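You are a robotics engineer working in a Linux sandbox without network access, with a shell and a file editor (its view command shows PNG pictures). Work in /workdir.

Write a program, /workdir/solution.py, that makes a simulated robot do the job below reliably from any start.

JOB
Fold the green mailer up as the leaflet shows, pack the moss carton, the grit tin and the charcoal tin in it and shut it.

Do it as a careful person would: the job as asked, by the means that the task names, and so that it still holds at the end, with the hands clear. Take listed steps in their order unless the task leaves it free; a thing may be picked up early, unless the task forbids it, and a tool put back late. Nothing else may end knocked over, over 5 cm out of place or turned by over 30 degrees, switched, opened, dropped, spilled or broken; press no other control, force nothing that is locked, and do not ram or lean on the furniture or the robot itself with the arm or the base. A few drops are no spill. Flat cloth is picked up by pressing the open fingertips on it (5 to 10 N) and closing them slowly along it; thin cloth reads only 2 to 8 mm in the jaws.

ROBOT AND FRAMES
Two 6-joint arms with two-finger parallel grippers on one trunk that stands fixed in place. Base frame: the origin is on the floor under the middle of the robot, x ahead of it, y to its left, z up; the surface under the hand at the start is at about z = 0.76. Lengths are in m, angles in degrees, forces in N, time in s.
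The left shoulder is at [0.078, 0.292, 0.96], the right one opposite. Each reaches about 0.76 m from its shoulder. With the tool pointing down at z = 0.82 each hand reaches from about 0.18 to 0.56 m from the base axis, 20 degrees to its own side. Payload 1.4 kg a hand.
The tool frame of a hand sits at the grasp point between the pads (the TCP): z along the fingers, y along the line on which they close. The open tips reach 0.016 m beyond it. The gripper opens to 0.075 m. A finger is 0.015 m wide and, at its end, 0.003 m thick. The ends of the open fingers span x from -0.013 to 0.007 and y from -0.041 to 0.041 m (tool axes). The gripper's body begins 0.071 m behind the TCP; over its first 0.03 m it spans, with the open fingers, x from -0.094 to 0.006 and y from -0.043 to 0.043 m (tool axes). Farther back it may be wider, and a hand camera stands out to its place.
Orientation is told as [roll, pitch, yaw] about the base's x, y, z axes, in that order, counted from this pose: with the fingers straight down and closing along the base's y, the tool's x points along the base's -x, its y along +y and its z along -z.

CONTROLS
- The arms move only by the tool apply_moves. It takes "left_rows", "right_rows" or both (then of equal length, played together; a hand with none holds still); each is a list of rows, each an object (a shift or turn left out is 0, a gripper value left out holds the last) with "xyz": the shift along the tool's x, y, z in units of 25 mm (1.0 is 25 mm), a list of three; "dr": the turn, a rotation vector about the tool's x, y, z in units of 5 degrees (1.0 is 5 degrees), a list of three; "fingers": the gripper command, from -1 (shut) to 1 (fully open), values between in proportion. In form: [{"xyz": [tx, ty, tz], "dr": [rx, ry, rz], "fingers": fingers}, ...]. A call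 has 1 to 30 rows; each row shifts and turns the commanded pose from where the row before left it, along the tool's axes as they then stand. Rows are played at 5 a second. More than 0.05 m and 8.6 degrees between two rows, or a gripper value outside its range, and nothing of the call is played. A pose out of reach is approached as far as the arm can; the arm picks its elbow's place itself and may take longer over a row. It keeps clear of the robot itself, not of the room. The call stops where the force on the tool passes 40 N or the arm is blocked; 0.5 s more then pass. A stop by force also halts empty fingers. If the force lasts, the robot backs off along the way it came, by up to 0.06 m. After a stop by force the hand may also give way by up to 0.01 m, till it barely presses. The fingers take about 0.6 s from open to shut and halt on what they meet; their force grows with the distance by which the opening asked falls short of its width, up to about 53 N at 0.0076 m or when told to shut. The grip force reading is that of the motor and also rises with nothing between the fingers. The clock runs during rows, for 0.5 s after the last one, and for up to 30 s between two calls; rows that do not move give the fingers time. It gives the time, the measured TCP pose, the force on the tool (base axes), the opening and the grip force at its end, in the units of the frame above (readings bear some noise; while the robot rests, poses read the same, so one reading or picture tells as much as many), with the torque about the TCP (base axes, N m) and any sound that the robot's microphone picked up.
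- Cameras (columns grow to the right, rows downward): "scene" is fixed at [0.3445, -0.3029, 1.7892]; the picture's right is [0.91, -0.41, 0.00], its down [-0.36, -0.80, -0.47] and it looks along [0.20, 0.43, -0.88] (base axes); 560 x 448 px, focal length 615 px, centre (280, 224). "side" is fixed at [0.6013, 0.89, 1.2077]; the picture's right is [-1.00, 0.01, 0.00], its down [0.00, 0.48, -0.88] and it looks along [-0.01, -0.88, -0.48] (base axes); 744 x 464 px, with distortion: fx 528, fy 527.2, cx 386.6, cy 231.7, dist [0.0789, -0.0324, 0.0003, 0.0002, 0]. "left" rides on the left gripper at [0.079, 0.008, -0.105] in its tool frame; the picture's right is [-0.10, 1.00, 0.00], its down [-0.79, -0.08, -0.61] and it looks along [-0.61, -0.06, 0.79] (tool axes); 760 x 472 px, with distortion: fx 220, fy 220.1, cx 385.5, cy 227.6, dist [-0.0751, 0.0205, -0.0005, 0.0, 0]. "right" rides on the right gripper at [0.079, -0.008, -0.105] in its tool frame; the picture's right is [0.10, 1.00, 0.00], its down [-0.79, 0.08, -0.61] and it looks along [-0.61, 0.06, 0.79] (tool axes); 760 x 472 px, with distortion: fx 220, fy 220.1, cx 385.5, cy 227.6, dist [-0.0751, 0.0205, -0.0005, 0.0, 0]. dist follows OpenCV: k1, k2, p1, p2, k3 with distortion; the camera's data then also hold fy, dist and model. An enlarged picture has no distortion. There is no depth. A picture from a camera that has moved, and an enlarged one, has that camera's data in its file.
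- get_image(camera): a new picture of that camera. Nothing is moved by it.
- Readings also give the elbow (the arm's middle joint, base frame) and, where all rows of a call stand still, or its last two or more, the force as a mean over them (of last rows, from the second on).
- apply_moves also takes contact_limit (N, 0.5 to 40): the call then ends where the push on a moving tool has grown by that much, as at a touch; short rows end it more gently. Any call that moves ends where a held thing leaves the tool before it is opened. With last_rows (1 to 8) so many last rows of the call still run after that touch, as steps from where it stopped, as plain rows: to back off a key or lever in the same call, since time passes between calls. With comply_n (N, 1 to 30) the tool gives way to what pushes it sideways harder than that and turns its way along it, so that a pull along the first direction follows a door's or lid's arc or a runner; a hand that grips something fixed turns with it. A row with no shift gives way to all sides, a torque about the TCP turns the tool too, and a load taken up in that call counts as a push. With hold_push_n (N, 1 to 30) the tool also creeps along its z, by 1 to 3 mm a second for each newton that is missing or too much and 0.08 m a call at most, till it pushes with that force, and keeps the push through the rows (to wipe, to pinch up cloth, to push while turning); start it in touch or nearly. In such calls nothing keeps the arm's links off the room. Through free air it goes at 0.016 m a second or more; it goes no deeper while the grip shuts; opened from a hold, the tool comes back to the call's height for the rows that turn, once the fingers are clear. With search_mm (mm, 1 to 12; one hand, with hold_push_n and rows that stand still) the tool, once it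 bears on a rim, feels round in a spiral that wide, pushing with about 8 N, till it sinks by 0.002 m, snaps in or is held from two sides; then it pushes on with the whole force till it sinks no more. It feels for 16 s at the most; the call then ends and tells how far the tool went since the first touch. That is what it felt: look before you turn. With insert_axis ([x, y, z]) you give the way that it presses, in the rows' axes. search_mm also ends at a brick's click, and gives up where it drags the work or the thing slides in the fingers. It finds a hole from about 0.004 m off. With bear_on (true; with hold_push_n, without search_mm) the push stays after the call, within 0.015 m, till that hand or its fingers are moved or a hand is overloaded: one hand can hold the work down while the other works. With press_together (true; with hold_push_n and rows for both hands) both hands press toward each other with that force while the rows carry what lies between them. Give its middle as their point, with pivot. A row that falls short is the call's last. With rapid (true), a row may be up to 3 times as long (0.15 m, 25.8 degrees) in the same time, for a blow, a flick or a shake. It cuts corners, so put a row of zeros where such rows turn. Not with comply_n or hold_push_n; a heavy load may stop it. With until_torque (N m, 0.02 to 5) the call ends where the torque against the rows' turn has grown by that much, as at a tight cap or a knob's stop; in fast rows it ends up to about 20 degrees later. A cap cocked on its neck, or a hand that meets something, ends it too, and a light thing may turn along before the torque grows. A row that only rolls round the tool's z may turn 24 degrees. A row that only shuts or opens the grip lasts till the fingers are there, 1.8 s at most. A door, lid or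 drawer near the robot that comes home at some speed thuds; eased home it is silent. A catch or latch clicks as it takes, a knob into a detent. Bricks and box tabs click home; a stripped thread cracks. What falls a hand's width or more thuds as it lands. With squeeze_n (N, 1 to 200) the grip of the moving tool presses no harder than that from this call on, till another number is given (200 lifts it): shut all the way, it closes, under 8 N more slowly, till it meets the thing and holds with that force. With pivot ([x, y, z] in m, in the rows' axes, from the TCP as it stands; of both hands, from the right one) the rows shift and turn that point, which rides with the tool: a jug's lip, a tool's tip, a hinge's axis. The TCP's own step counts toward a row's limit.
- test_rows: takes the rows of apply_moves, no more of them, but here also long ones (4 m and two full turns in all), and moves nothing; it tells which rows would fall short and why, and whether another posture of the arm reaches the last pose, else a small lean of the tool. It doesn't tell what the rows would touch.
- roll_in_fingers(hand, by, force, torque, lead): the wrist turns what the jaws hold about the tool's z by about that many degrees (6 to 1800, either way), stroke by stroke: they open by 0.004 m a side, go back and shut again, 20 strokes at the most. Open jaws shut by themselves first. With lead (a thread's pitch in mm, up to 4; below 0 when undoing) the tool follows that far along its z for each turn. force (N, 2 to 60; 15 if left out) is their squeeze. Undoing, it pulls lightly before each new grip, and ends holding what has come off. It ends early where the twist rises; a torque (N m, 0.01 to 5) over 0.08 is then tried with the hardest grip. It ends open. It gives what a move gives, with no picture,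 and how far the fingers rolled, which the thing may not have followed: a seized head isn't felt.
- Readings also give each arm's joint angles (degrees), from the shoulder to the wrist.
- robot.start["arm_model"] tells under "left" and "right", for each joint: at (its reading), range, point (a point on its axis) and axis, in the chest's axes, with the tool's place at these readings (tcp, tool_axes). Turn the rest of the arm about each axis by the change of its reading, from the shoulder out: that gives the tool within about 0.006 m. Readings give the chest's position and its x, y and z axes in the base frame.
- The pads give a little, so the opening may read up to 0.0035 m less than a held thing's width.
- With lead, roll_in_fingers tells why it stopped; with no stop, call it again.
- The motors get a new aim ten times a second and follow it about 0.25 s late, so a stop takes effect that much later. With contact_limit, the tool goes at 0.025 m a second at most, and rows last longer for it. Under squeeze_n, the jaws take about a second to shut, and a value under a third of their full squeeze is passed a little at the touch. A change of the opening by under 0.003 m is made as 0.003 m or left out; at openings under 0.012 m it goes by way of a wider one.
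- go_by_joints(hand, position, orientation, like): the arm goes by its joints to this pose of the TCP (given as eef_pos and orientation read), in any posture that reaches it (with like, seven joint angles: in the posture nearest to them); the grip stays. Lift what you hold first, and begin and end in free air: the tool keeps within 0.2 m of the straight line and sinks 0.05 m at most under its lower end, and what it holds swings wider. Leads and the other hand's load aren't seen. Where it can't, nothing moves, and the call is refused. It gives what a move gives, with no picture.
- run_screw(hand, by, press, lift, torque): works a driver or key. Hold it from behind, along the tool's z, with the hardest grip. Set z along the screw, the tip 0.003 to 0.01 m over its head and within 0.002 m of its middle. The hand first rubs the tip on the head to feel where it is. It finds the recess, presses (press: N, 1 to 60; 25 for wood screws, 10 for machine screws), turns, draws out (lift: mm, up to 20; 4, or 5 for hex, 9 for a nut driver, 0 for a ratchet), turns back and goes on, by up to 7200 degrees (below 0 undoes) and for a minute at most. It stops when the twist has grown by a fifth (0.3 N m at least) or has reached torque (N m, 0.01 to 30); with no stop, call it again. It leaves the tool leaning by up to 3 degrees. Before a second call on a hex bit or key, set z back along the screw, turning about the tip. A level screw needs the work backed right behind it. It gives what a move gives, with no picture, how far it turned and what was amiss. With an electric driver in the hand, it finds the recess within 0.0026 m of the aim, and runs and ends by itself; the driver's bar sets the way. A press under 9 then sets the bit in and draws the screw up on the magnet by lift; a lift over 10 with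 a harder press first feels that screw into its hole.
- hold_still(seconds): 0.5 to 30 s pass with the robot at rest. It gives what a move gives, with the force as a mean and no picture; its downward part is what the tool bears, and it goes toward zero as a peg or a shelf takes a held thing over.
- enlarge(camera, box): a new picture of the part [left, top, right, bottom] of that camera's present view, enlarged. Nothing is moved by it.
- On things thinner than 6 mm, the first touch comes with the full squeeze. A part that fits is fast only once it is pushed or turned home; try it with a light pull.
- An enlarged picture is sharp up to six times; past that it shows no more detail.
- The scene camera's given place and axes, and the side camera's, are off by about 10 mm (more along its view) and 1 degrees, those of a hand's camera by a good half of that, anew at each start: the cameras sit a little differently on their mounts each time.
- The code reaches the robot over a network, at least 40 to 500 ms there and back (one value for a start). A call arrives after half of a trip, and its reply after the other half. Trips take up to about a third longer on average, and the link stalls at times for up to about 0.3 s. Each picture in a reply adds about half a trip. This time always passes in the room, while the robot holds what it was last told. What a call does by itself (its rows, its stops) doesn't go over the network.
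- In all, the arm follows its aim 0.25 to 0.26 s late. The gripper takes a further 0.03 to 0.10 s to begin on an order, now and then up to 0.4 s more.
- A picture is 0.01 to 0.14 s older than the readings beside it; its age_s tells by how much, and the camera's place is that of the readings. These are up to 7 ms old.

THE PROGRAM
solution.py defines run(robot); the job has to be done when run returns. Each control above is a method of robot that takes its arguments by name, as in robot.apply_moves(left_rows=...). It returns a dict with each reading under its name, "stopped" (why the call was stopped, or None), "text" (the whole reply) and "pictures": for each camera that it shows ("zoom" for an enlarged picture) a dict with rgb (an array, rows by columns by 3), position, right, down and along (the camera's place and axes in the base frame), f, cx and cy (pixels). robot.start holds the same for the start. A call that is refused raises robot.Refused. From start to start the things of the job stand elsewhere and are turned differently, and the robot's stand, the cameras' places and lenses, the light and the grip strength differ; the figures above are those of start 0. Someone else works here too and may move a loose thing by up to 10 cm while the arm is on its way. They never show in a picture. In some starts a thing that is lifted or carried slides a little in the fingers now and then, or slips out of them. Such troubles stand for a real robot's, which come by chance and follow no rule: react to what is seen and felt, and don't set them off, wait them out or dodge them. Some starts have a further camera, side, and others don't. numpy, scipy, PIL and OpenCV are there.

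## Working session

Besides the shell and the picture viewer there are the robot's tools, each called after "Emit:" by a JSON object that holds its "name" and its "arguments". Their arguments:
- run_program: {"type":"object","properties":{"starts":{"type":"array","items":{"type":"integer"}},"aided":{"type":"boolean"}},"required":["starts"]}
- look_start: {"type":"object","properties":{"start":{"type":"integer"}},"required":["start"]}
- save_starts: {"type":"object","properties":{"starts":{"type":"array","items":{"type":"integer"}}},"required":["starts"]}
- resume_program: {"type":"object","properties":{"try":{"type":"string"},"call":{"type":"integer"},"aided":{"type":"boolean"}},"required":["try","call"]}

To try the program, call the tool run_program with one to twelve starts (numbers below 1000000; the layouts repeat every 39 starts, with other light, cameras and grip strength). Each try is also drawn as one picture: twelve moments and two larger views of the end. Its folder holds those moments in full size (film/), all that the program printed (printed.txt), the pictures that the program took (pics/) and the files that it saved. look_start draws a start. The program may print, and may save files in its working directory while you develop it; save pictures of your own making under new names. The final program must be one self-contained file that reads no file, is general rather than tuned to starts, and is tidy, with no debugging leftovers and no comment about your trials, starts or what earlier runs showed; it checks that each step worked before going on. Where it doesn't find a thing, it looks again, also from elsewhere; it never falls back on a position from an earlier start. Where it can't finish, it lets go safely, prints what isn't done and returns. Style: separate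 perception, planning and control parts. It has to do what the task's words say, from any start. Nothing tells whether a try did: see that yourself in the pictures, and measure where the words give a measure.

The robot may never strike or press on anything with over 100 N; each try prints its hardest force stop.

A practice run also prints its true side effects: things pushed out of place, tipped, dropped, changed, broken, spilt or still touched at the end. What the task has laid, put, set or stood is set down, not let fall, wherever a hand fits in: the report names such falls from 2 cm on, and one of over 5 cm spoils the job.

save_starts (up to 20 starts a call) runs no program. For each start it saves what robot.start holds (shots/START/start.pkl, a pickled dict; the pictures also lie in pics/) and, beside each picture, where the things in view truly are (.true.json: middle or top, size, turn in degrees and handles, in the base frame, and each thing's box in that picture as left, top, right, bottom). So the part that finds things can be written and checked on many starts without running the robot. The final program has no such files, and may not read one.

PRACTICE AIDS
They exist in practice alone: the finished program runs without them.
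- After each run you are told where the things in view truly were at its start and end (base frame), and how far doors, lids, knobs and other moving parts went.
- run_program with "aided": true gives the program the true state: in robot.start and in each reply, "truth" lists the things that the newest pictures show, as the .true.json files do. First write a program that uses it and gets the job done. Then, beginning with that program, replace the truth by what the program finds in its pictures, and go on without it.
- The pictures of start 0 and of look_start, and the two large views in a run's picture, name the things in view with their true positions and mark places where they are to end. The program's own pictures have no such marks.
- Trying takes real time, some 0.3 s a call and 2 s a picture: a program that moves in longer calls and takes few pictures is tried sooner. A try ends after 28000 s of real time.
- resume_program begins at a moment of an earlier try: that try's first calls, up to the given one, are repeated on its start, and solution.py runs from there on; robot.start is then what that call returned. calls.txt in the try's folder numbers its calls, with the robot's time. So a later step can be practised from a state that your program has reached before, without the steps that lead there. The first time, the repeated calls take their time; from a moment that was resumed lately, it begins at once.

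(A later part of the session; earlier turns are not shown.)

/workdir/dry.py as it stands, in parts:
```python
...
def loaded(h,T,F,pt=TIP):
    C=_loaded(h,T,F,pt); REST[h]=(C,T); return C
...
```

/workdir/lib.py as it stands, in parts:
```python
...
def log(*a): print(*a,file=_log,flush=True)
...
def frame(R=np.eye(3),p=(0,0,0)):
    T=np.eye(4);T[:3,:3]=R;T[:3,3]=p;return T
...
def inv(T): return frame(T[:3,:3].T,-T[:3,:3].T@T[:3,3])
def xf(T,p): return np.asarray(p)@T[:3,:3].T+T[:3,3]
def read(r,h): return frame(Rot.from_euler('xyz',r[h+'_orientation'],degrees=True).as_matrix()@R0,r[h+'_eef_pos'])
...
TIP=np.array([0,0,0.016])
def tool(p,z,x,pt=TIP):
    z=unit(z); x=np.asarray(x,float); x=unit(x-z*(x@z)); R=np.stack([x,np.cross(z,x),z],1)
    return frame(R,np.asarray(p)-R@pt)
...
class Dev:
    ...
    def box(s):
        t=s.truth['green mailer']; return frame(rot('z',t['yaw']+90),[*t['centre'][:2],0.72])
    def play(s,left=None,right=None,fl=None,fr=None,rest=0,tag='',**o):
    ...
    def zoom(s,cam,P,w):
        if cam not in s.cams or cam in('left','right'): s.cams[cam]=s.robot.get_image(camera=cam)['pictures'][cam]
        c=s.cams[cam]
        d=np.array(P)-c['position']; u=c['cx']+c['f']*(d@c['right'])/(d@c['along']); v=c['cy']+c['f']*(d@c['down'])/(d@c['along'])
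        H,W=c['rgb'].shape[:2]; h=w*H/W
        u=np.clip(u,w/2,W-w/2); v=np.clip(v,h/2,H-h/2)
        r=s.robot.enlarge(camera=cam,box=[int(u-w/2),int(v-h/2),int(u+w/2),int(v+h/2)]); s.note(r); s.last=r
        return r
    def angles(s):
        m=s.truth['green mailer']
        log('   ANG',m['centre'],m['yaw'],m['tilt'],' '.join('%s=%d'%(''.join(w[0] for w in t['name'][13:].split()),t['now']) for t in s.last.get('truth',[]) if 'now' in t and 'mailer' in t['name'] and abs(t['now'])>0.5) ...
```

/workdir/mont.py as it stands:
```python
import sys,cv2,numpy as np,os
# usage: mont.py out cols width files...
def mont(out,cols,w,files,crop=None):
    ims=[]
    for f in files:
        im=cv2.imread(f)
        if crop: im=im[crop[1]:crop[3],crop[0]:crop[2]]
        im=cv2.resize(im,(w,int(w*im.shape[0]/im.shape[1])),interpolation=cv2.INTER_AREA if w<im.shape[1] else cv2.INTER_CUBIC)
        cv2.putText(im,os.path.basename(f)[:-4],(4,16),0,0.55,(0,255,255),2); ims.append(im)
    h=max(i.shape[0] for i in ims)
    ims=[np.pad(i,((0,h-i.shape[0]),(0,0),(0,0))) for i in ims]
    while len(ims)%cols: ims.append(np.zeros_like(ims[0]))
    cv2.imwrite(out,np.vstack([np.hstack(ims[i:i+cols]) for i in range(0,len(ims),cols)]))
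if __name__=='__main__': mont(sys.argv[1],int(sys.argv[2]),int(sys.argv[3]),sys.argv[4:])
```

```bash
cd /workdir && cat exp.py && cat mk pr pp && cat dry.py && ls runs v
```

```text
def run(robot):
    d=Dev(robot); B=d.box()
    T=lambda p,z,x,pt=TIP: B@tool(np.array(p)/1000,z,x,pt)
    W=lambda F: B[:3,:3]@np.array(F,float)
    zr=[0.05,0.6,-1]; xr=[-1,-0.7,0]
    d.play(right=[T([25,-30,60],zr,xr)],left=[T([-140,100,200],[0,0,-1],[-0.2,1,0])],fl=-0.5,fr=-1,rest=2)
    d.play(right=[T([25,-30,0],zr,xr)],rest=2,step=0.01)
    d.play(right=[loaded('right',read(d.r,'right'),[-2,0,-18])],rest=2,step=0.01)
    pt=np.array([0,-(0.0094+0.003),0.016])
    def look():
        p=xf(read(d.r,'left'),pt); d.zoom('left',p,110); d.angles(); log('     pt',np.round(1000*xf(inv(B),p),1))
    for u,v,tilt in ((-120,30,18),):
        z=[np.sin(np.radians(tilt)),0,-np.cos(np.radians(tilt))]; x=[0,1,0]
        P=lambda uu,h: T([uu,v,h],z,x,pt)
        d.play(left=[P(u-14,60),P(u-14,10)],rest=2)
        d.play(left=[P(u-14,-5)],rest=3,step=0.005,tag='touch'); look()
        h0=1000*xf(inv(B)@read(d.r,'left'),pt)[2]
        for f in (0,2,5,9):
            d.play(left=[loaded('left',P(u-4,h0),W([f,0,-0.5]),pt)],rest=2,tag='x%d'%f,step=0.005); look()
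        u=1000*xf(inv(B)@read(d.r,'left'),pt)[0]
        for h,fz in ((0,1),(0,3),(2,3),(5,3),(10,3),(20,3)):
            d.play(left=[loaded('left',P(u+h/5,h0+h),W([9,0,fz]),pt)],rest=2,tag='h%d'%h,step=0.002); look()
        d.play(left=[P(u-20,30),P(u-20,80)],rest=2); look()
#!/bin/bash
cat lib.py ${1:-exp.py} > solution.py; python3 -m py_compile solution.py
#!/bin/bash
d=$(ls -d runs/* | tail -1); echo $d; cat $(find $d -name log.txt) $d/printed.txt
#!/bin/bash
./pr | cut -c1-150 | grep -v "stops so far" | sed -e 's/tip.*deg//' | paste -sd' ' | sed -e 's/\(pt \[[^]]*\]\)/\1\n/g' | tr -s ' '; d=$(ls -d runs/* | tail -1); python3 mont.py v/a.png ${1:-6} ${2:-280} $d/pics/*zoom.png
import sys,pickle,json,glob,os
src=open('solution.py').read().replace("open('log.txt','a')","open('/dev/null','a')").replace("open('rec.pkl','ab')","open('/dev/null','ab')")
exec(src)
s0=int(sys.argv[1])
st=pickle.load(open(f'shots/{s0}/start.pkl','rb'))
st['truth']=[t for f in glob.glob(f'shots/{s0}/pics/*.true.json') for t in json.load(open(f))['things']]
_loaded=loaded; REST={}
def loaded(h,T,F,pt=TIP):
    C=_loaded(h,T,F,pt); REST[h]=(C,T); return C
class Fake:
    def __init__(s): s.start=st; s.c={h:read(st,h) for h in SIDE}; s.op={h:.075 for h in SIDE}; s.n=0
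    def act(s,h):
        if h in REST and np.abs(REST[h][0]-s.c[h]).max()<1e-5: return REST[h][1]
        return s.c[h]
    def rep(s):
        r=dict(time_s=s.n,stopped=None,text='',truth=st['truth'],pictures=st['pictures'])
        for h in SIDE:
            T=s.act(h); r[h+'_eef_pos']=T[:3,3]; r[h+'_orientation']=Rot.from_matrix(T[:3,:3]@R0.T).as_euler('xyz',degrees=True); r[h+'_wrist_force']=[0,0,0]; r[h+'_opening']=s.op[h]
        return r
    def apply_moves(s,left_rows=None,right_rows=None,**o):
        s.n+=1; R={'left':left_rows,'right':right_rows}; w={}
        for i in range(len(left_rows or right_rows)):
            bs={};ba={}
            for h in SIDE:
                if R[h]:
                    row=R[h][i]; s.c[h]=s.c[h]@frame(Rot.from_rotvec(np.radians(5*np.array(row.get('dr',[0,0,0.])))).as_matrix(),.025*np.array(row.get('xyz',[0,0,0.])))
                    if 'fingers' in row: s.op[h]=(row['fingers']+1)*.0375
                q=ik(h,s.c[h])
                if q is None: w[h+' unreachable']=0; continue
                w[h[0]+'lim']=min(w.get(h[0]+'lim',99),margin(q))
                bs[h]=balls(h,q,s.op[h]); ba[h]=balls(h,ik(h,s.act(h)),s.op[h]); w[h[0]+'beam']=min(w.get(h[0]+'beam',999),1000*beam_gap(bs[h]))
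                w[h[0]+'maxy']=max(w.get(h[0]+'maxy',-999),1000*(ba[h][:-6,1]+ba[h][:-6,3]).max())
            if len(bs)==2: w['arms']=min(w.get('arms',999),1000*gap(*bs.values()),1000*gap(*ba.values()))
        bad={k:round(v) for k,v in w.items() if 'unreach' in k or (k=='lmaxy' and v>430) or ('maxy' not in k and v<(5 if 'lim' in k else 30))}
        if bad: print('call',s.n,bad,{h:np.round(ik(h,s.c[h])) for h in SIDE if R[h] and ik(h,s.c[h]) is not None})
        return s.rep()
    def __getattr__(s,n): return lambda **k: s.rep()
run(Fake())
runs:
002_start0
004_start13
005_start0
006_start0
007_start22
008_start22
009_start22
010_start22
011_start22
012_start22
013_start9
014_start9

v:
a.png
blank0.png
leaf.png
scenes0.png
scenes12.png
```

View /workdir/v/leaf.png

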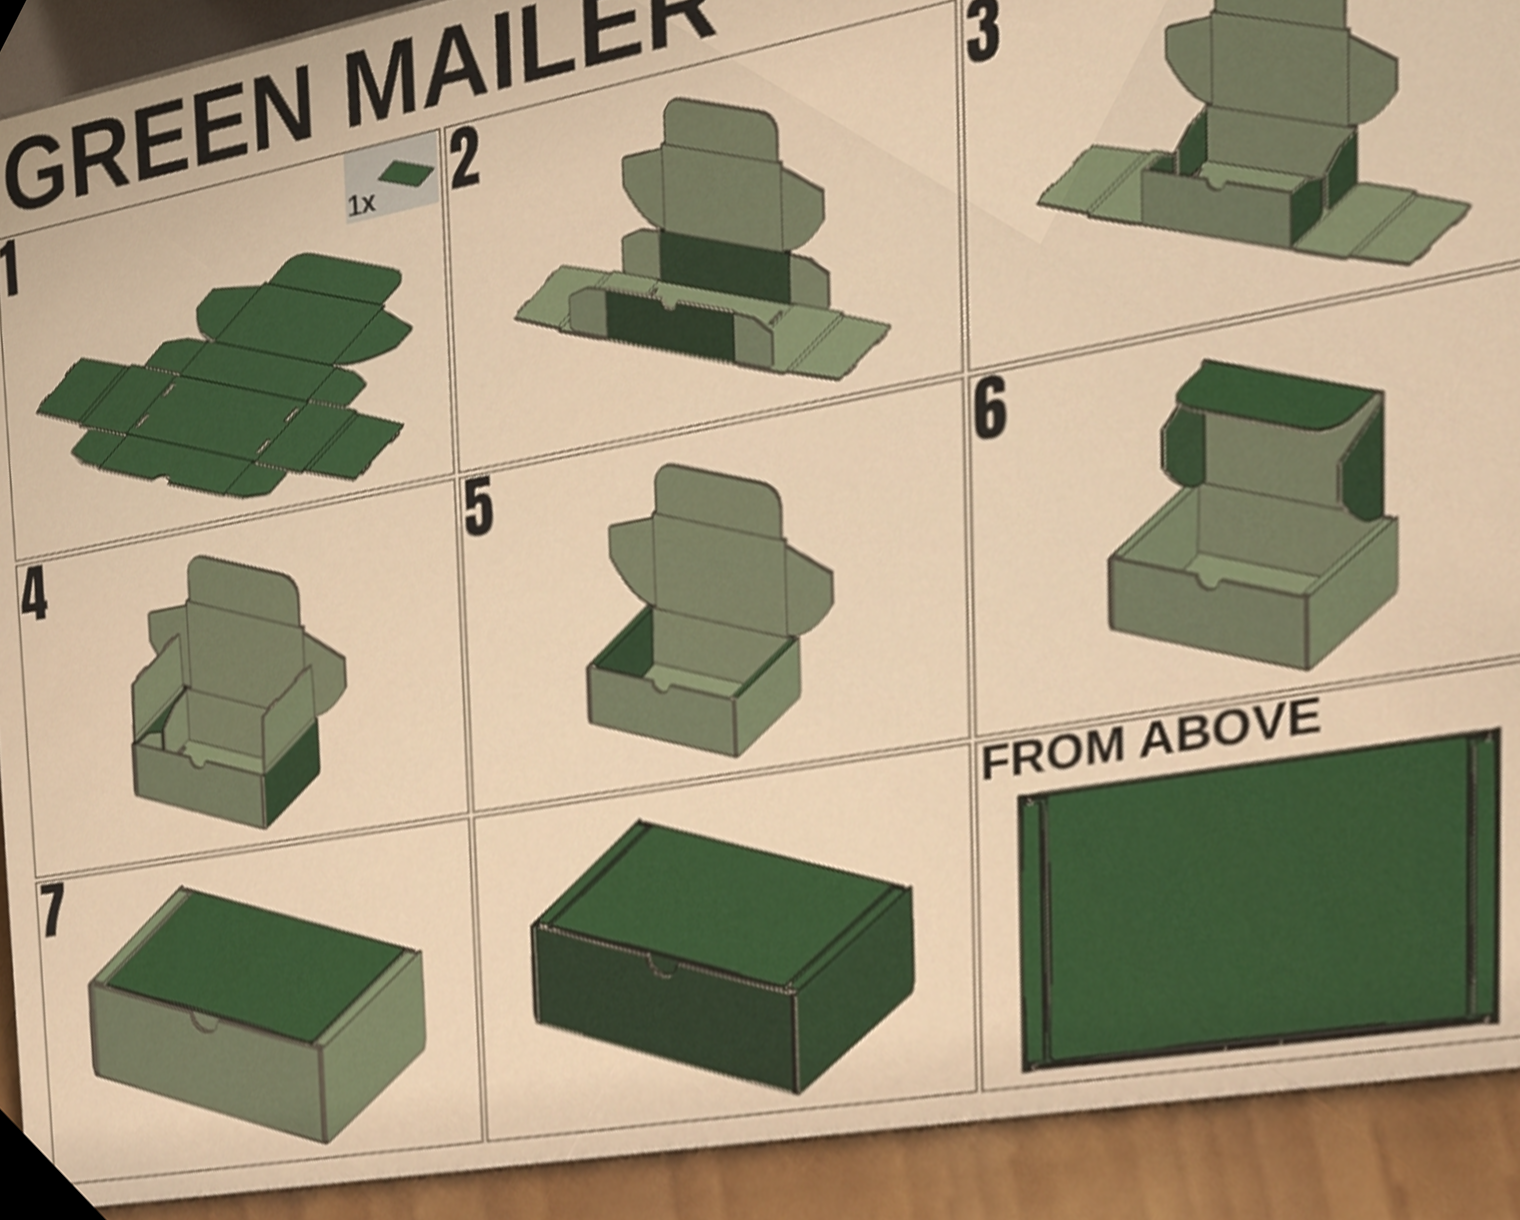

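View /workdir/v/blank0.png

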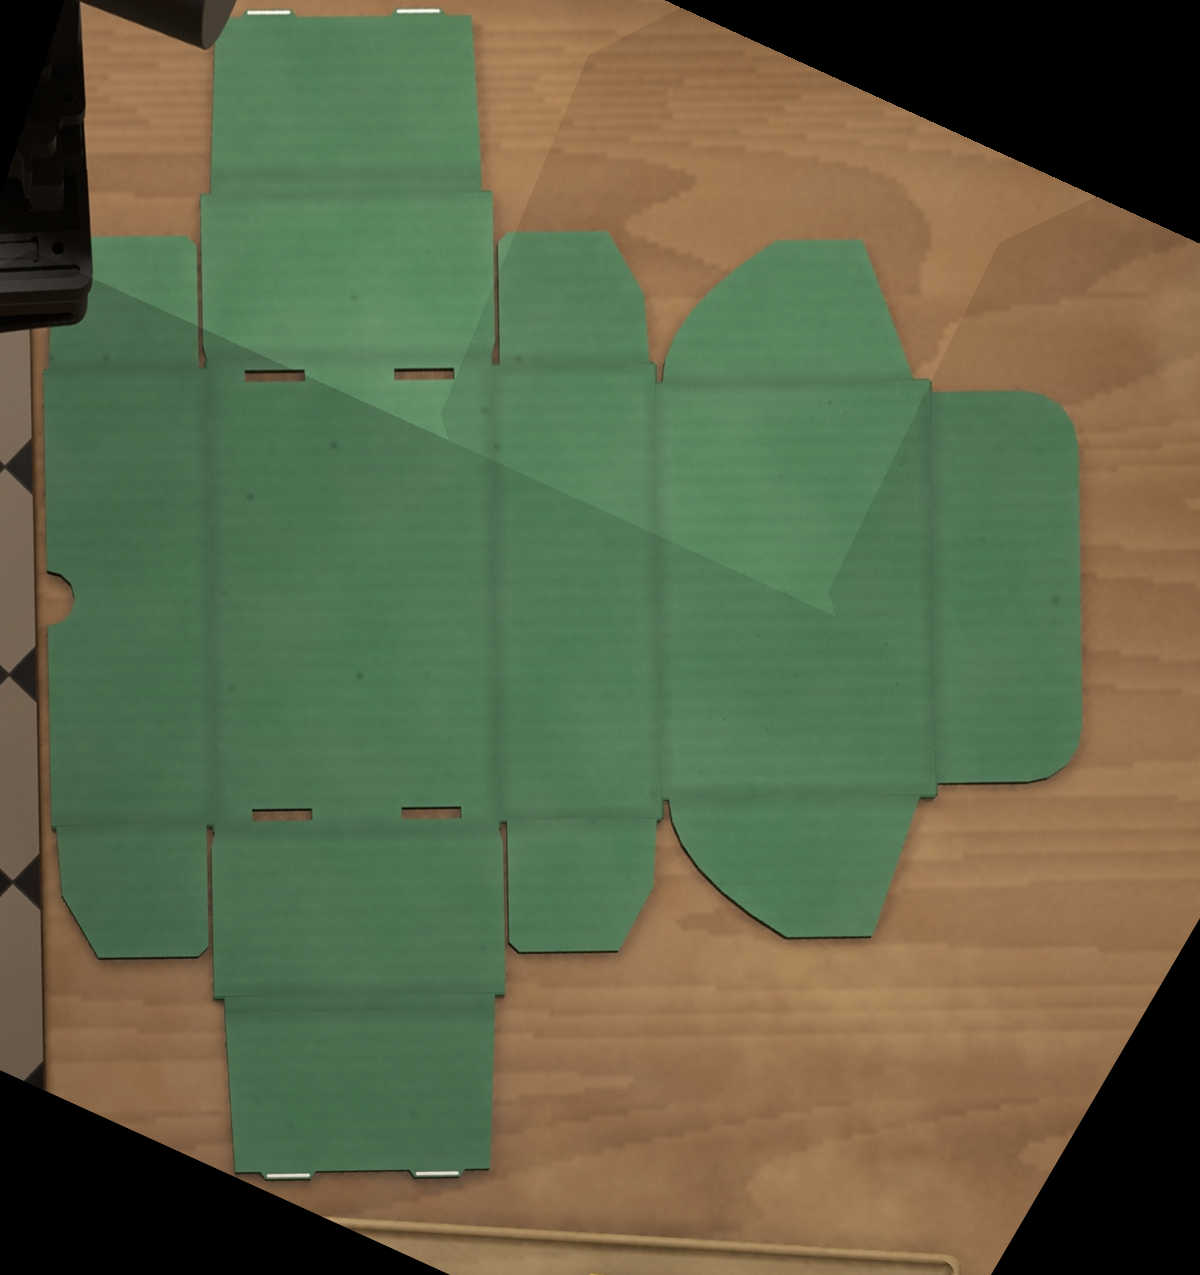

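View /workdir/v/scenes0.png

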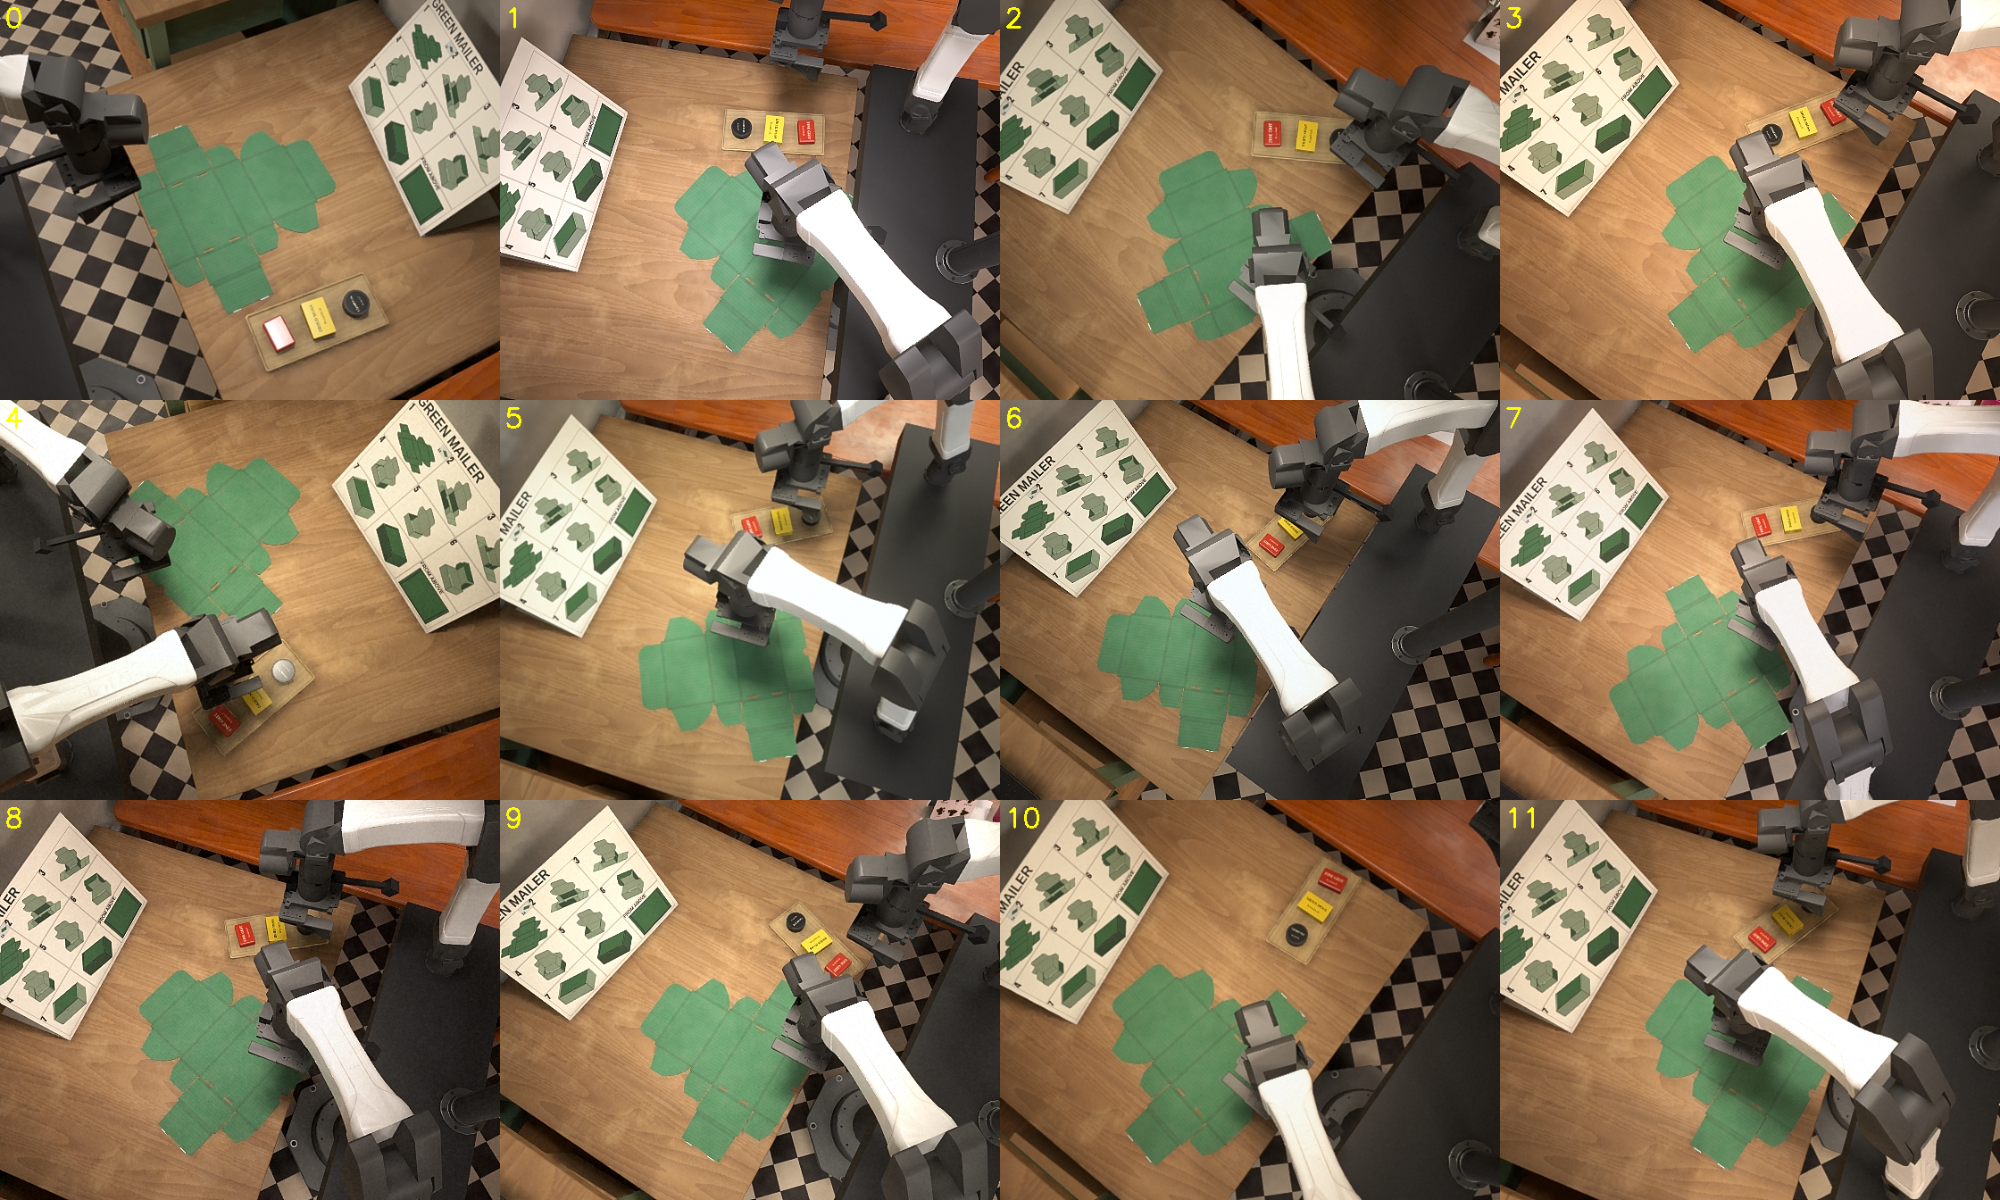

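```bash
cd /workdir && cat > t9.py <<'E'
import json,glob,pickle,numpy as np
for s in range(25):
    th={t['name']:t for f in glob.glob(f'shots/{s}/pics/*.true.json') for t in json.load(open(f))['things']}
    m=th.get('green mailer')
    oth={k:(np.round(v.get('centre',v.get('top',[0,0,0]))[:2],2).tolist(),round(v.get('yaw',0))) for k,v in th.items() if 'tray' in k or 'leaflet' in k}
    print(s,np.round(m['centre'],3),round(m['yaw']+90),oth)
print(json.dumps(th['green mailer']))
print([k for k in th])
E
python3 t9.py
```

```text
0 [0.494 0.217 0.721] 0 {}
1 [0.292 0.037 0.721] -30 {'goods tray': ([0.37, -0.28], 97)}
2 [0.394 0.064 0.721] -24 {}
3 [0.342 0.125 0.721] -19 {}
4 [0.412 0.052 0.721] 29 {'goods tray': ([0.44, -0.3], 112)}
5 [0.353 0.237 0.721] 26 {'goods tray': ([0.4, -0.13], -60)}
6 [0.337 0.257 0.721] 27 {'goods tray': ([0.36, -0.16], -11)}
7 [0.433 0.141 0.721] 61 {}
8 [0.397 0.034 0.721] -21 {'goods tray': ([0.44, -0.32], -59)}
9 [0.448 0.122 0.721] -1 {'goods tray': ([0.46, -0.24], 70)}
10 [0.445 0.153 0.721] -9 {}
11 [0.362 0.157 0.721] -12 {'goods tray': ([0.43, -0.2], -30)}
12 [0.431 0.264 0.721] 14 {'goods tray': ([0.41, -0.2], -73)}
13 [0.357 0.225 0.721] -18 {}
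14 [0.325 0.075 0.721] -13 {'goods tray': ([0.39, -0.31], -116)}
15 [0.3   0.289 0.721] -6 {}
16 [0.423 0.254 0.721] 34 {}
17 [0.419 0.242 0.721] 20 {}
18 [0.334 0.058 0.721] -6 {'goods tray': ([0.44, -0.32], -176)}
19 [0.347 0.003 0.721] 31 {'goods tray': ([0.4, -0.29], -79)}
20 [0.402 0.104 0.721] 3 {'goods tray': ([0.34, -0.27], 9)}
21 [0.362 0.154 0.721] 15 {}
22 [0.377 0.072 0.721] -4 {'goods tray': ([0.38, -0.32], 18)}
23 [0.455 0.198 0.721] 30 {'goods tray': ([0.43, -0.1], -109)}
24 [0.472 0.187 0.721] -9 {}
{"name": "green mailer", "centre": [0.472, 0.187, 0.721], "size": [0.186, 0.113, 0.003], "yaw": -99.0, "tilt": 0, "foot_top_z": [0.72, 0.723], "box": [339, 170, 453, 228]}
['green mailer', 'moss carton', 'green mailer inside', 'grit tin', 'charcoal tin', 'green mailer front wall', 'green mailer right front ear', 'plant guide card', 'green mailer left front ear', 'green mailer right outer wall', 'green mailer right wall top', 'green mailer left outer wall', 'green mailer back wall', 'green mailer right inner wall', 'clip jar lid', 'paper napkin']
```

```bash
cd /workdir && cat > exp.py <<'E'
def run(robot):
    d=Dev(robot); B=d.box()
    T=lambda p,z,x,pt=TIP: B@tool(np.array(p)/1000,z,x,pt)
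    W=lambda F: B[:3,:3]@np.array(F,float)
    zr=[0.05,0.6,-1]; xr=[-1,-0.7,0]
    d.play(right=[T([25,-30,60],zr,xr)],left=[T([-140,100,200],[0,0,-1],[-0.2,1,0])],fl=-0.5,fr=-1,rest=2)
    d.play(right=[T([25,-30,0],zr,xr)],rest=2,step=0.01)
    H=read(d.r,'right')
    d.play(right=[loaded('right',H,[0,0,-8])],rest=2,step=0.01)
    d.zoom('scene',xf(B,[-.09,0,0]),200); d.angles()
    H=frame(p=[-0.035,0,0])@H
    d.play(right=[loaded('right',H,[-3,0,-8])],rest=2,step=0.005,tag='drag')
    d.zoom('scene',xf(B,[-.09,0,0]),200); d.angles()
    d.play(right=[loaded('right',read(d.r,'right'),[-2,0,-18])],rest=2,step=0.01)
    d.zoom('scene',xf(B,[-.09,0,0]),200); d.angles()
    B=d.box()
    pt=np.array([0,-(0.0094+0.003),0.016])
    def look():
        p=xf(read(d.r,'left'),pt); d.zoom('left',p,150); d.angles(); log('     pt',np.round(1000*xf(inv(B),p),1))
    u,v,tilt=-120,30,18
    z=[np.sin(np.radians(tilt)),0,-np.cos(np.radians(tilt))]; x=[0,1,0]
    P=lambda uu,h: T([uu,v,h],z,x,pt)
    d.play(left=[P(u-14,60),P(u-14,10)],rest=2)
    d.play(left=[P(u-14,-10)],rest=3,step=0.005,tag='touch'); look()
    d.play(left=[P(u+3,-10)],rest=3,step=0.005,tag='in'); look()
    for a in (0,5,10,20,30,45):
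        c,s=np.cos(np.radians(a)),np.sin(np.radians(a))
        F=4*np.array([c,0,-s])+2*np.array([s,0,c])
        d.play(left=[loaded('left',P(-56.5-64*c+3,64*s-10),W(F),pt)],rest=2,tag='a%d'%a,step=0.003); look()
    d.play(left=[P(u-20,50),P(u-20,80)],rest=2); look()
E
./mk && python3 dry.py 9
```

```text
call 8 {'arms': 28} {'left': array([ 40.,  32., 134.,  -1., 101., -52.])}
call 9 {'arms': 24} {'left': array([ 40.,  31., 133.,  -5., 104., -54.])}
call 10 {'arms': 25} {'left': array([ 40.,  30., 133.,  -4., 104., -54.])}
call 11 {'arms': 27} {'left': array([ 39.,  29., 133.,  -3., 104., -54.])}
call 12 {'arms': 24} {'left': array([ 39.,  27., 132.,  -0., 104., -54.])}
call 13 {'arms': 20} {'left': array([ 38.,  26., 131.,   2., 103., -54.])}
call 14 {'arms': 14} {'left': array([ 37.,  25., 129.,   6., 102., -55.])}
call 15 {'arms': 26} {'left': array([ 43.,  12., 134.,  20., 102., -50.])}
```

Emit:
{"name": "run_program", "arguments": {"starts": [9], "aided": true}}

```text
start 9: the program ran to its end; ended at 35 s after 36 calls; force stops 0; side effects: refill is still touched; picture: runs/015_start9/film.png
truly, at the start (base frame, m): green mailer middle [0.448, 0.122, 0.721], turned -91.0 degrees; moss carton middle [0.462, -0.236, 0.736], turned 67.0 degrees; green mailer inside top [0.452, 0.122, 0.723], turned -91.0 degrees; grit tin middle [0.385, -0.208, 0.735], turned 75.0 degrees; charcoal tin middle [0.539, -0.264, 0.736], turned 74.0 degrees; green mailer right front ear middle [0.358, 0.009, 0.721], turned to -0.0 degrees (shut 90.0, open 0.0); green mailer front wall middle [0.359, 0.124, 0.721], turned to 0.0 degrees (shut 90.0, open 0.0); green mailer right outer wall middle [0.445, -0.004, 0.721], turned to -0.0 degrees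 (shut 90.0, open 0.0); green mailer right wall top middle [0.445, -0.039, 0.721], turned to 0.0 degrees (shut 90.0, open 0.0); green mailer right inner wall middle [0.444, -0.075, 0.721], turned to 0.0 degrees (shut 90.0, open 0.0); green mailer left front ear middle [0.363, 0.239, 0.721], turned to -0.0 degrees (shut 90.0, open 0.0); green mailer right back ear middle [0.533, 0.005, 0.721], turned to 0.0 degrees (shut 90.0, open 0.0); green mailer back wall middle [0.537, 0.12, 0.721], turned to -0.0 degrees (shut 90.0, open 0.0); green mailer left outer wall middle [0.451, 0.248, 0.721], turned to -0.0 degrees (shut 90.0, open 0.0); green mailer left wall top middle [0.452, 0.284, 0.721], turned to 0.0 degrees (shut 90.0, open 0.0); goods tray middle [0.462, -0.236, 0.725], turned 70.0 degrees
truly, at the end (base frame, m): green mailer middle [0.431, 0.123, 0.721], turned -92.0 degrees; moss carton middle [0.462, -0.236, 0.736], turned 67.0 degrees; green mailer inside top [0.435, 0.122, 0.723], turned -92.0 degrees; grit tin middle [0.385, -0.208, 0.735], turned 75.0 degrees; charcoal tin middle [0.539, -0.264, 0.736], turned 74.0 degrees; green mailer back wall middle [0.52, 0.119, 0.722], turned to 0.0 degrees (shut 90.0, open 0.0); green mailer right outer wall middle [0.426, -0.003, 0.721], turned to 0.0 degrees (shut 90.0, open 0.0); green mailer right back ear middle [0.514, 0.004, 0.722], turned to 0.0 degrees (shut 90.0, open 0.0); green mailer front wall middle [0.343, 0.126, 0.727], turned to 9.6 degrees (shut 90.0, open 0.0); green mailer right wall top middle [0.424, -0.039, 0.722], turned to -0.0 degrees (shut 90.0, open 0.0); green mailer right front ear middle [0.339, 0.011, 0.727], turned to 0.0 degrees (shut 90.0, open 0.0); green mailer left front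 ear middle [0.349, 0.241, 0.727], turned to 0.0 degrees (shut 90.0, open 0.0); green mailer right inner wall middle [0.423, -0.074, 0.722], turned to -0.0 degrees (shut 90.0, open 0.0); green mailer lid middle [0.608, 0.115, 0.722], turned to -0.0 degrees (shut 90.0, open 0.0); green mailer right lid wing middle [0.603, 0.009, 0.722], turned to 0.0 degrees (shut 90.0, open 0.0); green mailer left outer wall middle [0.437, 0.249, 0.722], turned to 0.1 degrees (shut 90.0, open 0.0)
truly, parts that move: green mailer right front ear turns from 90 (shut) to 0 (open) degrees: -0 at the start, -0 to -0 on the way, 0 at the end; green mailer front wall turns from 90 (shut) to 0 (open) degrees: 0 at the start, 0 to 30.2 on the way, 9.6 at the end; green mailer right outer wall turns from 90 (shut) to 0 (open) degrees: -0 at the start, -0 to -0 on the way, 0 at the end; green mailer right wall top turns from 90 (shut) to 0 (open) degrees: 0 at the start, 0 to 0 on the way, -0 at the end; green mailer right inner wall turns from 90 (shut) to 0 (open) degrees: 0 at the start, 0 to 0 on the way, -0 at the end; green mailer left front ear turns from 90 (shut) to 0 (open) degrees: -0 at the start, -0 to -0 on the way, 0 at the end; green mailer right back ear turns from 90 (shut) to 0 (open) degrees: 0 at the start, 0 to 0 on the way, 0 at the end; green mailer back wall turns from 90 (shut) to 0 (open) degrees: -0 at the start, -0 to -0 on the way, 0 at the end
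```

```bash
cd /workdir && ./pr | grep -v "stops so far" | cut -c1-150; d=$(ls -d runs/* | tail -1); python3 mont.py v/a.png 4 380 $d/pics/*zoom.png
```

```text
runs/015_start9
           3.6 l tip [-139.1   99.9  200. ] err [ 0.9 -0.1  0. ] 0.4 deg F [ 1.3 -1.6  0.6] op 0.019
           3.6 r tip [ 24.4 -31.2  60.3] err [-0.6 -1.2  0.3] 0.5 deg F [-2.9 -1.6 -0.1] op 0.0
           5.7 r tip [ 27.  -29.    9.9] err [2.  1.  9.9] 0.6 deg F [-4.4 -3.   2.1] op 0.0
           7.7 r tip [ 27.  -30.6   7.7] err [19.4 25.5 40.4] 7.2 deg F [-0.9 -0.3  7.1] op 0.0
   ANG [0.449, 0.123, 0.721] -91.0 0 
drag      11.2 r tip [ -0.8 -34.1   7.5] err [52.3 27.3 41. ] 11.9 deg F [5.9 1.3 6.7] op 0.0
   ANG [0.431, 0.122, 0.721] -92.0 0 
          13.4 r tip [ 17.7 -35.    4.3] err [64.7 67.7 80.8] 19.0 deg F [ 1.6  0.3 17. ] op 0.0
   ANG [0.431, 0.122, 0.721] -92.0 0 
          16.1 l tip [-120.4   29.9   14.5] err [ 1.8 -0.1  0.6] 0.3 deg F [0.4 0.3 0.7] op 0.019
touch     18.2 l tip [-121.6   29.1   -3.7] err [ 0.6 -0.9  2.4] 0.3 deg F [-0.9  0.6  3. ] op 0.019
   ANG [0.431, 0.122, 0.721] -92.0 0 
     pt [-133.4   29.1   -7.5]
in        20.4 l tip [-120.4   30.1   -3.3] err [-15.2   0.1   2.8] 2.8 deg F [-8.2 -1.   9.8] op 0.0186
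   ANG [0.431, 0.122, 0.721] -92.0 0 
     pt [-132.4   30.2   -6.6]
a0        23.9 l tip [-105.5   28.9   -2.5] err [-32.1  10.8 -12.4] 7.2 deg F [-4.3 -0.2 -0.1] op 0.0195
   ANG [0.431, 0.122, 0.721] -92.0 0 
     pt [-117.3   29.    -6.4]
a5        25.5 l tip [-105.6   28.9   -1.3] err [-32.7  10.9 -16.7] 7.3 deg F [-5.1  0.  -2.2] op 0.0195
   ANG [0.431, 0.122, 0.721] -92.0 0 fw=1
     pt [-117.4   28.9   -5.1]
a10       27.0 l tip [-105.5   28.9    3.1] err [-33.2  10.9 -17.6] 7.5 deg F [-4.1  0.1 -3.3] op 0.0195
   ANG [0.431, 0.122, 0.721] -92.0 0 fw=5
     pt [-117.3   28.9   -0.7]
a20       29.0 l tip [-104.2   28.7   11.6] err [-34.   10.5 -19.1] 7.3 deg F [-5.  -0.1 -4.8] op 0.0195
   ANG [0.431, 0.122, 0.721] -92.0 0 fw=12
     pt [-116.    28.8    7.8]
a30       30.9 l tip [-101.9   28.8   19.5] err [-34.8   9.9 -20. ] 7.8 deg F [-5.3  0.1 -3.8] op 0.0195
   ANG [0.431, 0.122, 0.721] -92.0 0 fw=19
     pt [-113.8   28.8   15.9]
a45       33.1 l tip [-96.8  29.8  29.9] err [-35.7   9.3 -19.7] 7.5 deg F [-4.2 -0.3 -4.1] op 0.0195
   ANG [0.431, 0.123, 0.721] -92.0 0 fw=30
     pt [-108.7   29.9   26.5]
          35.2 l tip [-130.6   31.2   81.9] err [-2.5  2.2 -1.9] 0.6 deg F [ 0.5 -0.  -2. ] op 0.019
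   ANG [0.431, 0.123, 0.721] -92.0 0 fw=9
     pt [-142.5   32.2   78.2]
```

View /workdir/v/a.png

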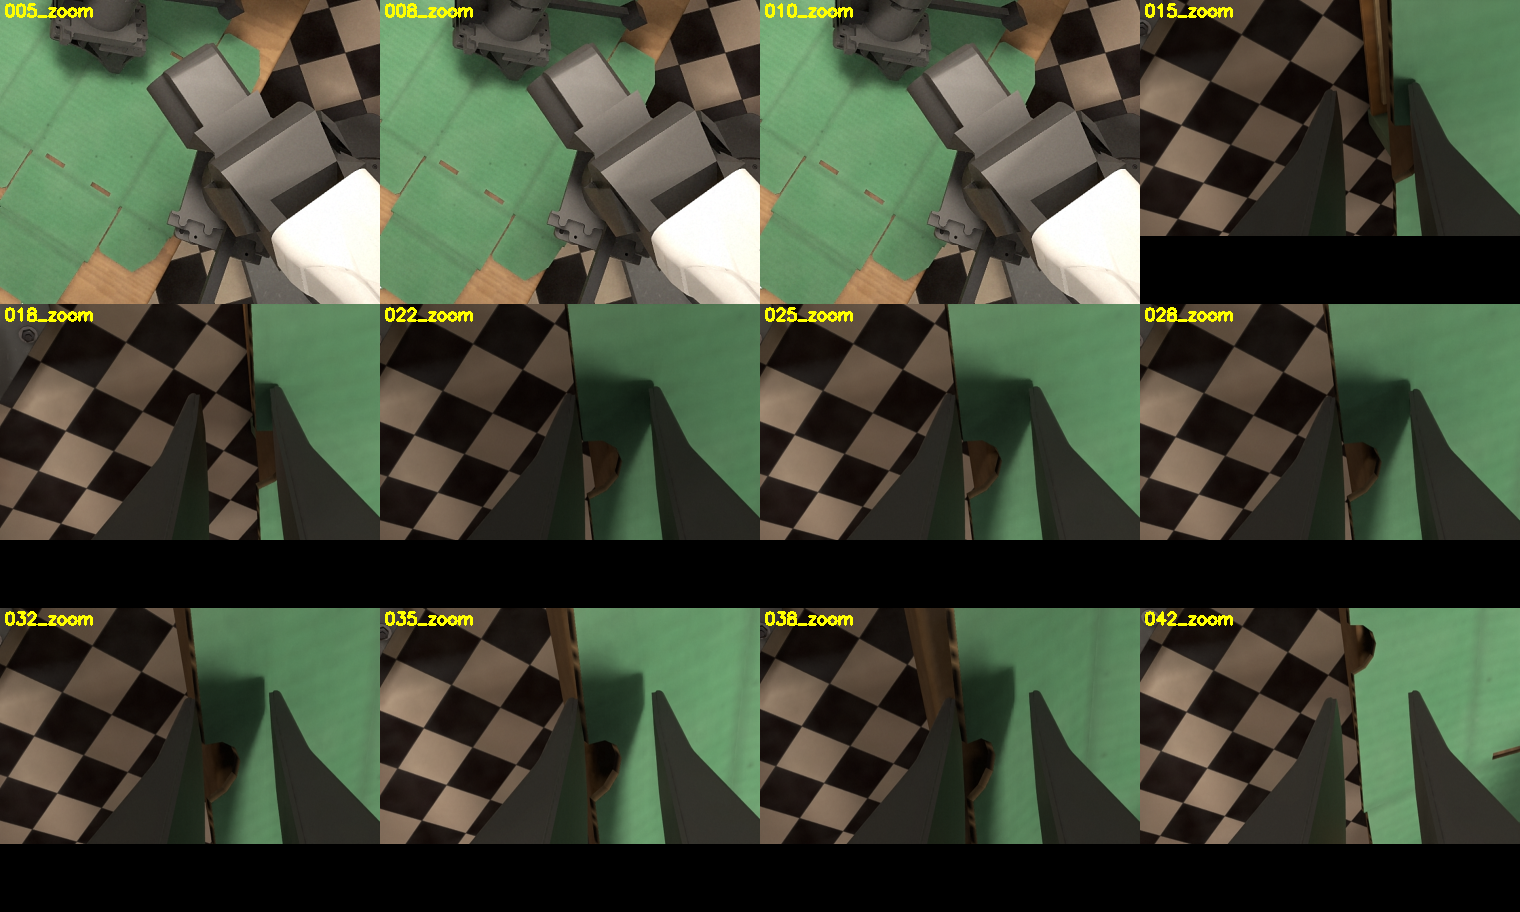

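```bash
cd /workdir
cat > exp.py <<'E'
def run(robot):
    d=Dev(robot); B=d.box()
    T=lambda p,z,x,pt=TIP: B@tool(np.array(p)/1000,z,x,pt)
    W=lambda F: B[:3,:3]@np.array(F,float)
    zr=[0.15,0.6,-1]; xr=[-1,-0.7,0]
    d.play(right=[T([0,20,60],zr,xr)],left=[T([-40,240,200],[0,0,-1],[-1,0,0])],fl=-0.2,fr=-1,rest=2)
    d.play(right=[T([0,20,0],zr,xr)],rest=2,step=0.01)
    d.play(right=[loaded('right',read(d.r,'right'),[0,2,-18])],rest=2,step=0.01)
    pt=np.array([0,(0.015+0.0015),0.016])
    def look():
        p=xf(read(d.r,'left'),pt); d.zoom('left',p,110); d.angles(); log('     pt',np.round(1000*xf(inv(B),p),1))
    for u,v,tilt in ((0,227,20),):
        z=[0,-np.sin(np.radians(tilt)),-np.cos(np.radians(tilt))]; x=[-1,0,0]
        P=lambda vv,h: T([u,vv,h],z,x,pt)
        d.play(left=[P(v+10,60),P(v+10,10)],rest=2)
        d.play(left=[P(v+10,-7)],rest=3,step=0.005,tag='touch'); look()
        h0=1000*xf(inv(B)@read(d.r,'left'),pt)[2]
        for f in (0,2,4):
            d.play(left=[loaded('left',P(v,h0),W([0,-f,-1]),pt)],rest=2,tag='x%d'%f,step=0.005); look()
        v=1000*xf(inv(B)@read(d.r,'left'),pt)[1]
        for a in (0,2,5,10,20,30,45):
            c,s=np.cos(np.radians(a)),np.sin(np.radians(a))
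            F=4*np.array([0,-c,-s])+2*np.array([0,-s,c])
            d.play(left=[loaded('left',P(v-134+134*c,h0+134*s),W(F),pt)],rest=2,tag='a%d'%a,step=0.003); look()
        d.play(left=[P(v+10,110)],rest=2); look()
E
./mk && python3 dry.py 22; python3 dry.py 9;  python3 dry.py 20
```

```text
call 4 {'lmaxy': 460} {'left': array([-14.,  56.,  78.,  51.,  71., -15.])}
call 5 {'lmaxy': 460} {'left': array([-14.,  58.,  78.,  49.,  71., -15.])}
call 6 {'lmaxy': 455} {'left': array([-12.,  58.,  80.,  47.,  71., -14.])}
call 7 {'lmaxy': 449} {'left': array([-12.,  58.,  80.,  48.,  69., -14.])}
call 8 {'lmaxy': 449} {'left': array([-11.,  58.,  80.,  49.,  67., -13.])}
call 9 {'lmaxy': 449} {'left': array([-11.,  57.,  80.,  50.,  66., -13.])}
call 10 {'lmaxy': 449} {'left': array([-11.,  56.,  80.,  50.,  66., -13.])}
call 11 {'lmaxy': 448} {'left': array([-11.,  56.,  80.,  51.,  66., -13.])}
call 12 {'lmaxy': 447} {'left': array([-11.,  54.,  80.,  53.,  66., -13.])}
call 13 {'lmaxy': 440} {'left': array([-10.,  51.,  80.,  55.,  66., -12.])}
call 16 {'lmaxy': 460} {'left': array([-14.,  46.,  71.,  67.,  71., -15.])}
call 4 {'lmaxy': 445} {'left': array([-14.,  43., 103.,  37.,  70., -11.])}
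call 5 {'lmaxy': 445} {'left': array([-14.,  46., 103.,  35.,  70., -11.])}
call 6 {'lmaxy': 439} {'left': array([-12.,  46., 104.,  33.,  70., -10.])}
call 7 {'lmaxy': 433} {'left': array([-12.,  46., 104.,  34.,  68.,  -9.])}
call 8 {'lmaxy': 433} {'left': array([-11.,  46., 104.,  34.,  66.,  -9.])}
call 9 {'lmaxy': 433} {'left': array([-11.,  45., 104.,  35.,  66.,  -9.])}
call 10 {'lmaxy': 433} {'left': array([-11.,  45., 104.,  36.,  66.,  -9.])}
call 11 {'lmaxy': 433} {'left': array([-11.,  44., 104.,  37.,  66.,  -8.])}
call 12 {'lmaxy': 431} {'left': array([-11.,  42., 104.,  39.,  66.,  -8.])}
call 16 {'lmaxy': 445} {'left': array([-14.,  31.,  97.,  56.,  70., -11.])}
```

Emit:
{"name": "run_program", "arguments": {"starts": [9], "aided": true}}

```text
start 9: the program ran to its end; ended at 37 s after 40 calls; force stops 0; side effects: refill is still touched; picture: runs/016_start9/film.png
truly, at the start (base frame, m): green mailer middle [0.448, 0.122, 0.721], turned -91.0 degrees; moss carton middle [0.462, -0.236, 0.736], turned 67.0 degrees; green mailer inside top [0.452, 0.122, 0.723], turned -91.0 degrees; grit tin middle [0.385, -0.208, 0.735], turned 75.0 degrees; charcoal tin middle [0.539, -0.264, 0.736], turned 74.0 degrees; green mailer right front ear middle [0.358, 0.009, 0.721], turned to -0.0 degrees (shut 90.0, open 0.0); green mailer front wall middle [0.359, 0.124, 0.721], turned to 0.0 degrees (shut 90.0, open 0.0); green mailer right outer wall middle [0.445, -0.004, 0.721], turned to -0.0 degrees (shut 90.0, open 0.0); green mailer right wall top middle [0.445, -0.039, 0.721], turned to 0.0 degrees (shut 90.0, open 0.0); green mailer right inner wall middle [0.444, -0.075, 0.721], turned to 0.0 degrees (shut 90.0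, open 0.0); green mailer left front ear middle [0.363, 0.239, 0.721], turned to -0.0 degrees (shut 90.0, open 0.0); green mailer right back ear middle [0.533, 0.005, 0.721], turned to 0.0 degrees (shut 90.0, open 0.0); green mailer back wall middle [0.537, 0.12, 0.721], turned to -0.0 degrees (shut 90.0, open 0.0); green mailer left outer wall middle [0.451, 0.248, 0.721], turned to -0.0 degrees (shut 90.0, open 0.0); green mailer left wall top middle [0.452, 0.284, 0.721], turned to 0.0 degrees (shut 90.0, open 0.0); goods tray middle [0.462, -0.236, 0.725], turned 70.0 degrees
truly, at the end (base frame, m): green mailer middle [0.449, 0.123, 0.721], turned -91.0 degrees; moss carton middle [0.462, -0.236, 0.736], turned 67.0 degrees; green mailer inside top [0.453, 0.123, 0.723], turned -91.0 degrees; grit tin middle [0.385, -0.208, 0.735], turned 75.0 degrees; charcoal tin middle [0.539, -0.264, 0.736], turned 74.0 degrees; green mailer back wall middle [0.538, 0.121, 0.721], turned to 0.0 degrees (shut 90.0, open 0.0); green mailer front wall middle [0.36, 0.125, 0.722], turned to 0.0 degrees (shut 90.0, open 0.0); green mailer left outer wall middle [0.452, 0.249, 0.722], turned to 0.4 degrees (shut 90.0, open 0.0); green mailer left inner wall middle [0.453, 0.32, 0.724], turned to -1.6 degrees (shut 90.0, open 0.0); green mailer left back ear middle [0.539, 0.236, 0.721], turned to 0.0 degrees (shut 90.0, open 0.0); green mailer left front ear middle [0.364, 0.24, 0.722], turned to 0.0 degrees (shut 90.0, open 0.0); green mailer right outer wall middle [0.446, -0.003, 0.722], turned to 0.0 degrees (shut 90.0, open 0.0); green mailer left wall top middle [0.452, 0.285, 0.722], turned to 4.6 degrees (shut 90.0, open 0.0); green mailer right back ear middle [0.534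, 0.006, 0.722], turned to 0.0 degrees (shut 90.0, open 0.0); green mailer right front ear middle [0.358, 0.01, 0.722], turned to 0.0 degrees (shut 90.0, open 0.0); green mailer right wall top middle [0.445, -0.039, 0.722], turned to -0.0 degrees (shut 90.0, open 0.0)
truly, parts that move: green mailer right front ear turns from 90 (shut) to 0 (open) degrees: -0 at the start, -0 to -0 on the way, 0 at the end; green mailer front wall turns from 90 (shut) to 0 (open) degrees: 0 at the start, 0 to 0 on the way, 0 at the end; green mailer right outer wall turns from 90 (shut) to 0 (open) degrees: -0 at the start, -0 to -0 on the way, 0 at the end; green mailer right wall top turns from 90 (shut) to 0 (open) degrees: 0 at the start, 0 to 0 on the way, -0 at the end; green mailer right inner wall turns from 90 (shut) to 0 (open) degrees: 0 at the start, 0 to 0 on the way, 0 at the end; green mailer left front ear turns from 90 (shut) to 0 (open) degrees: -0 at the start, -0 to -0 on the way, 0 at the end; green mailer right back ear turns from 90 (shut) to 0 (open) degrees: 0 at the start, 0 to 0 on the way, 0 at the end; green mailer back wall turns from 90 (shut) to 0 (open) degrees: -0 at the start, -0 to -0 on the way, 0 at the end
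```

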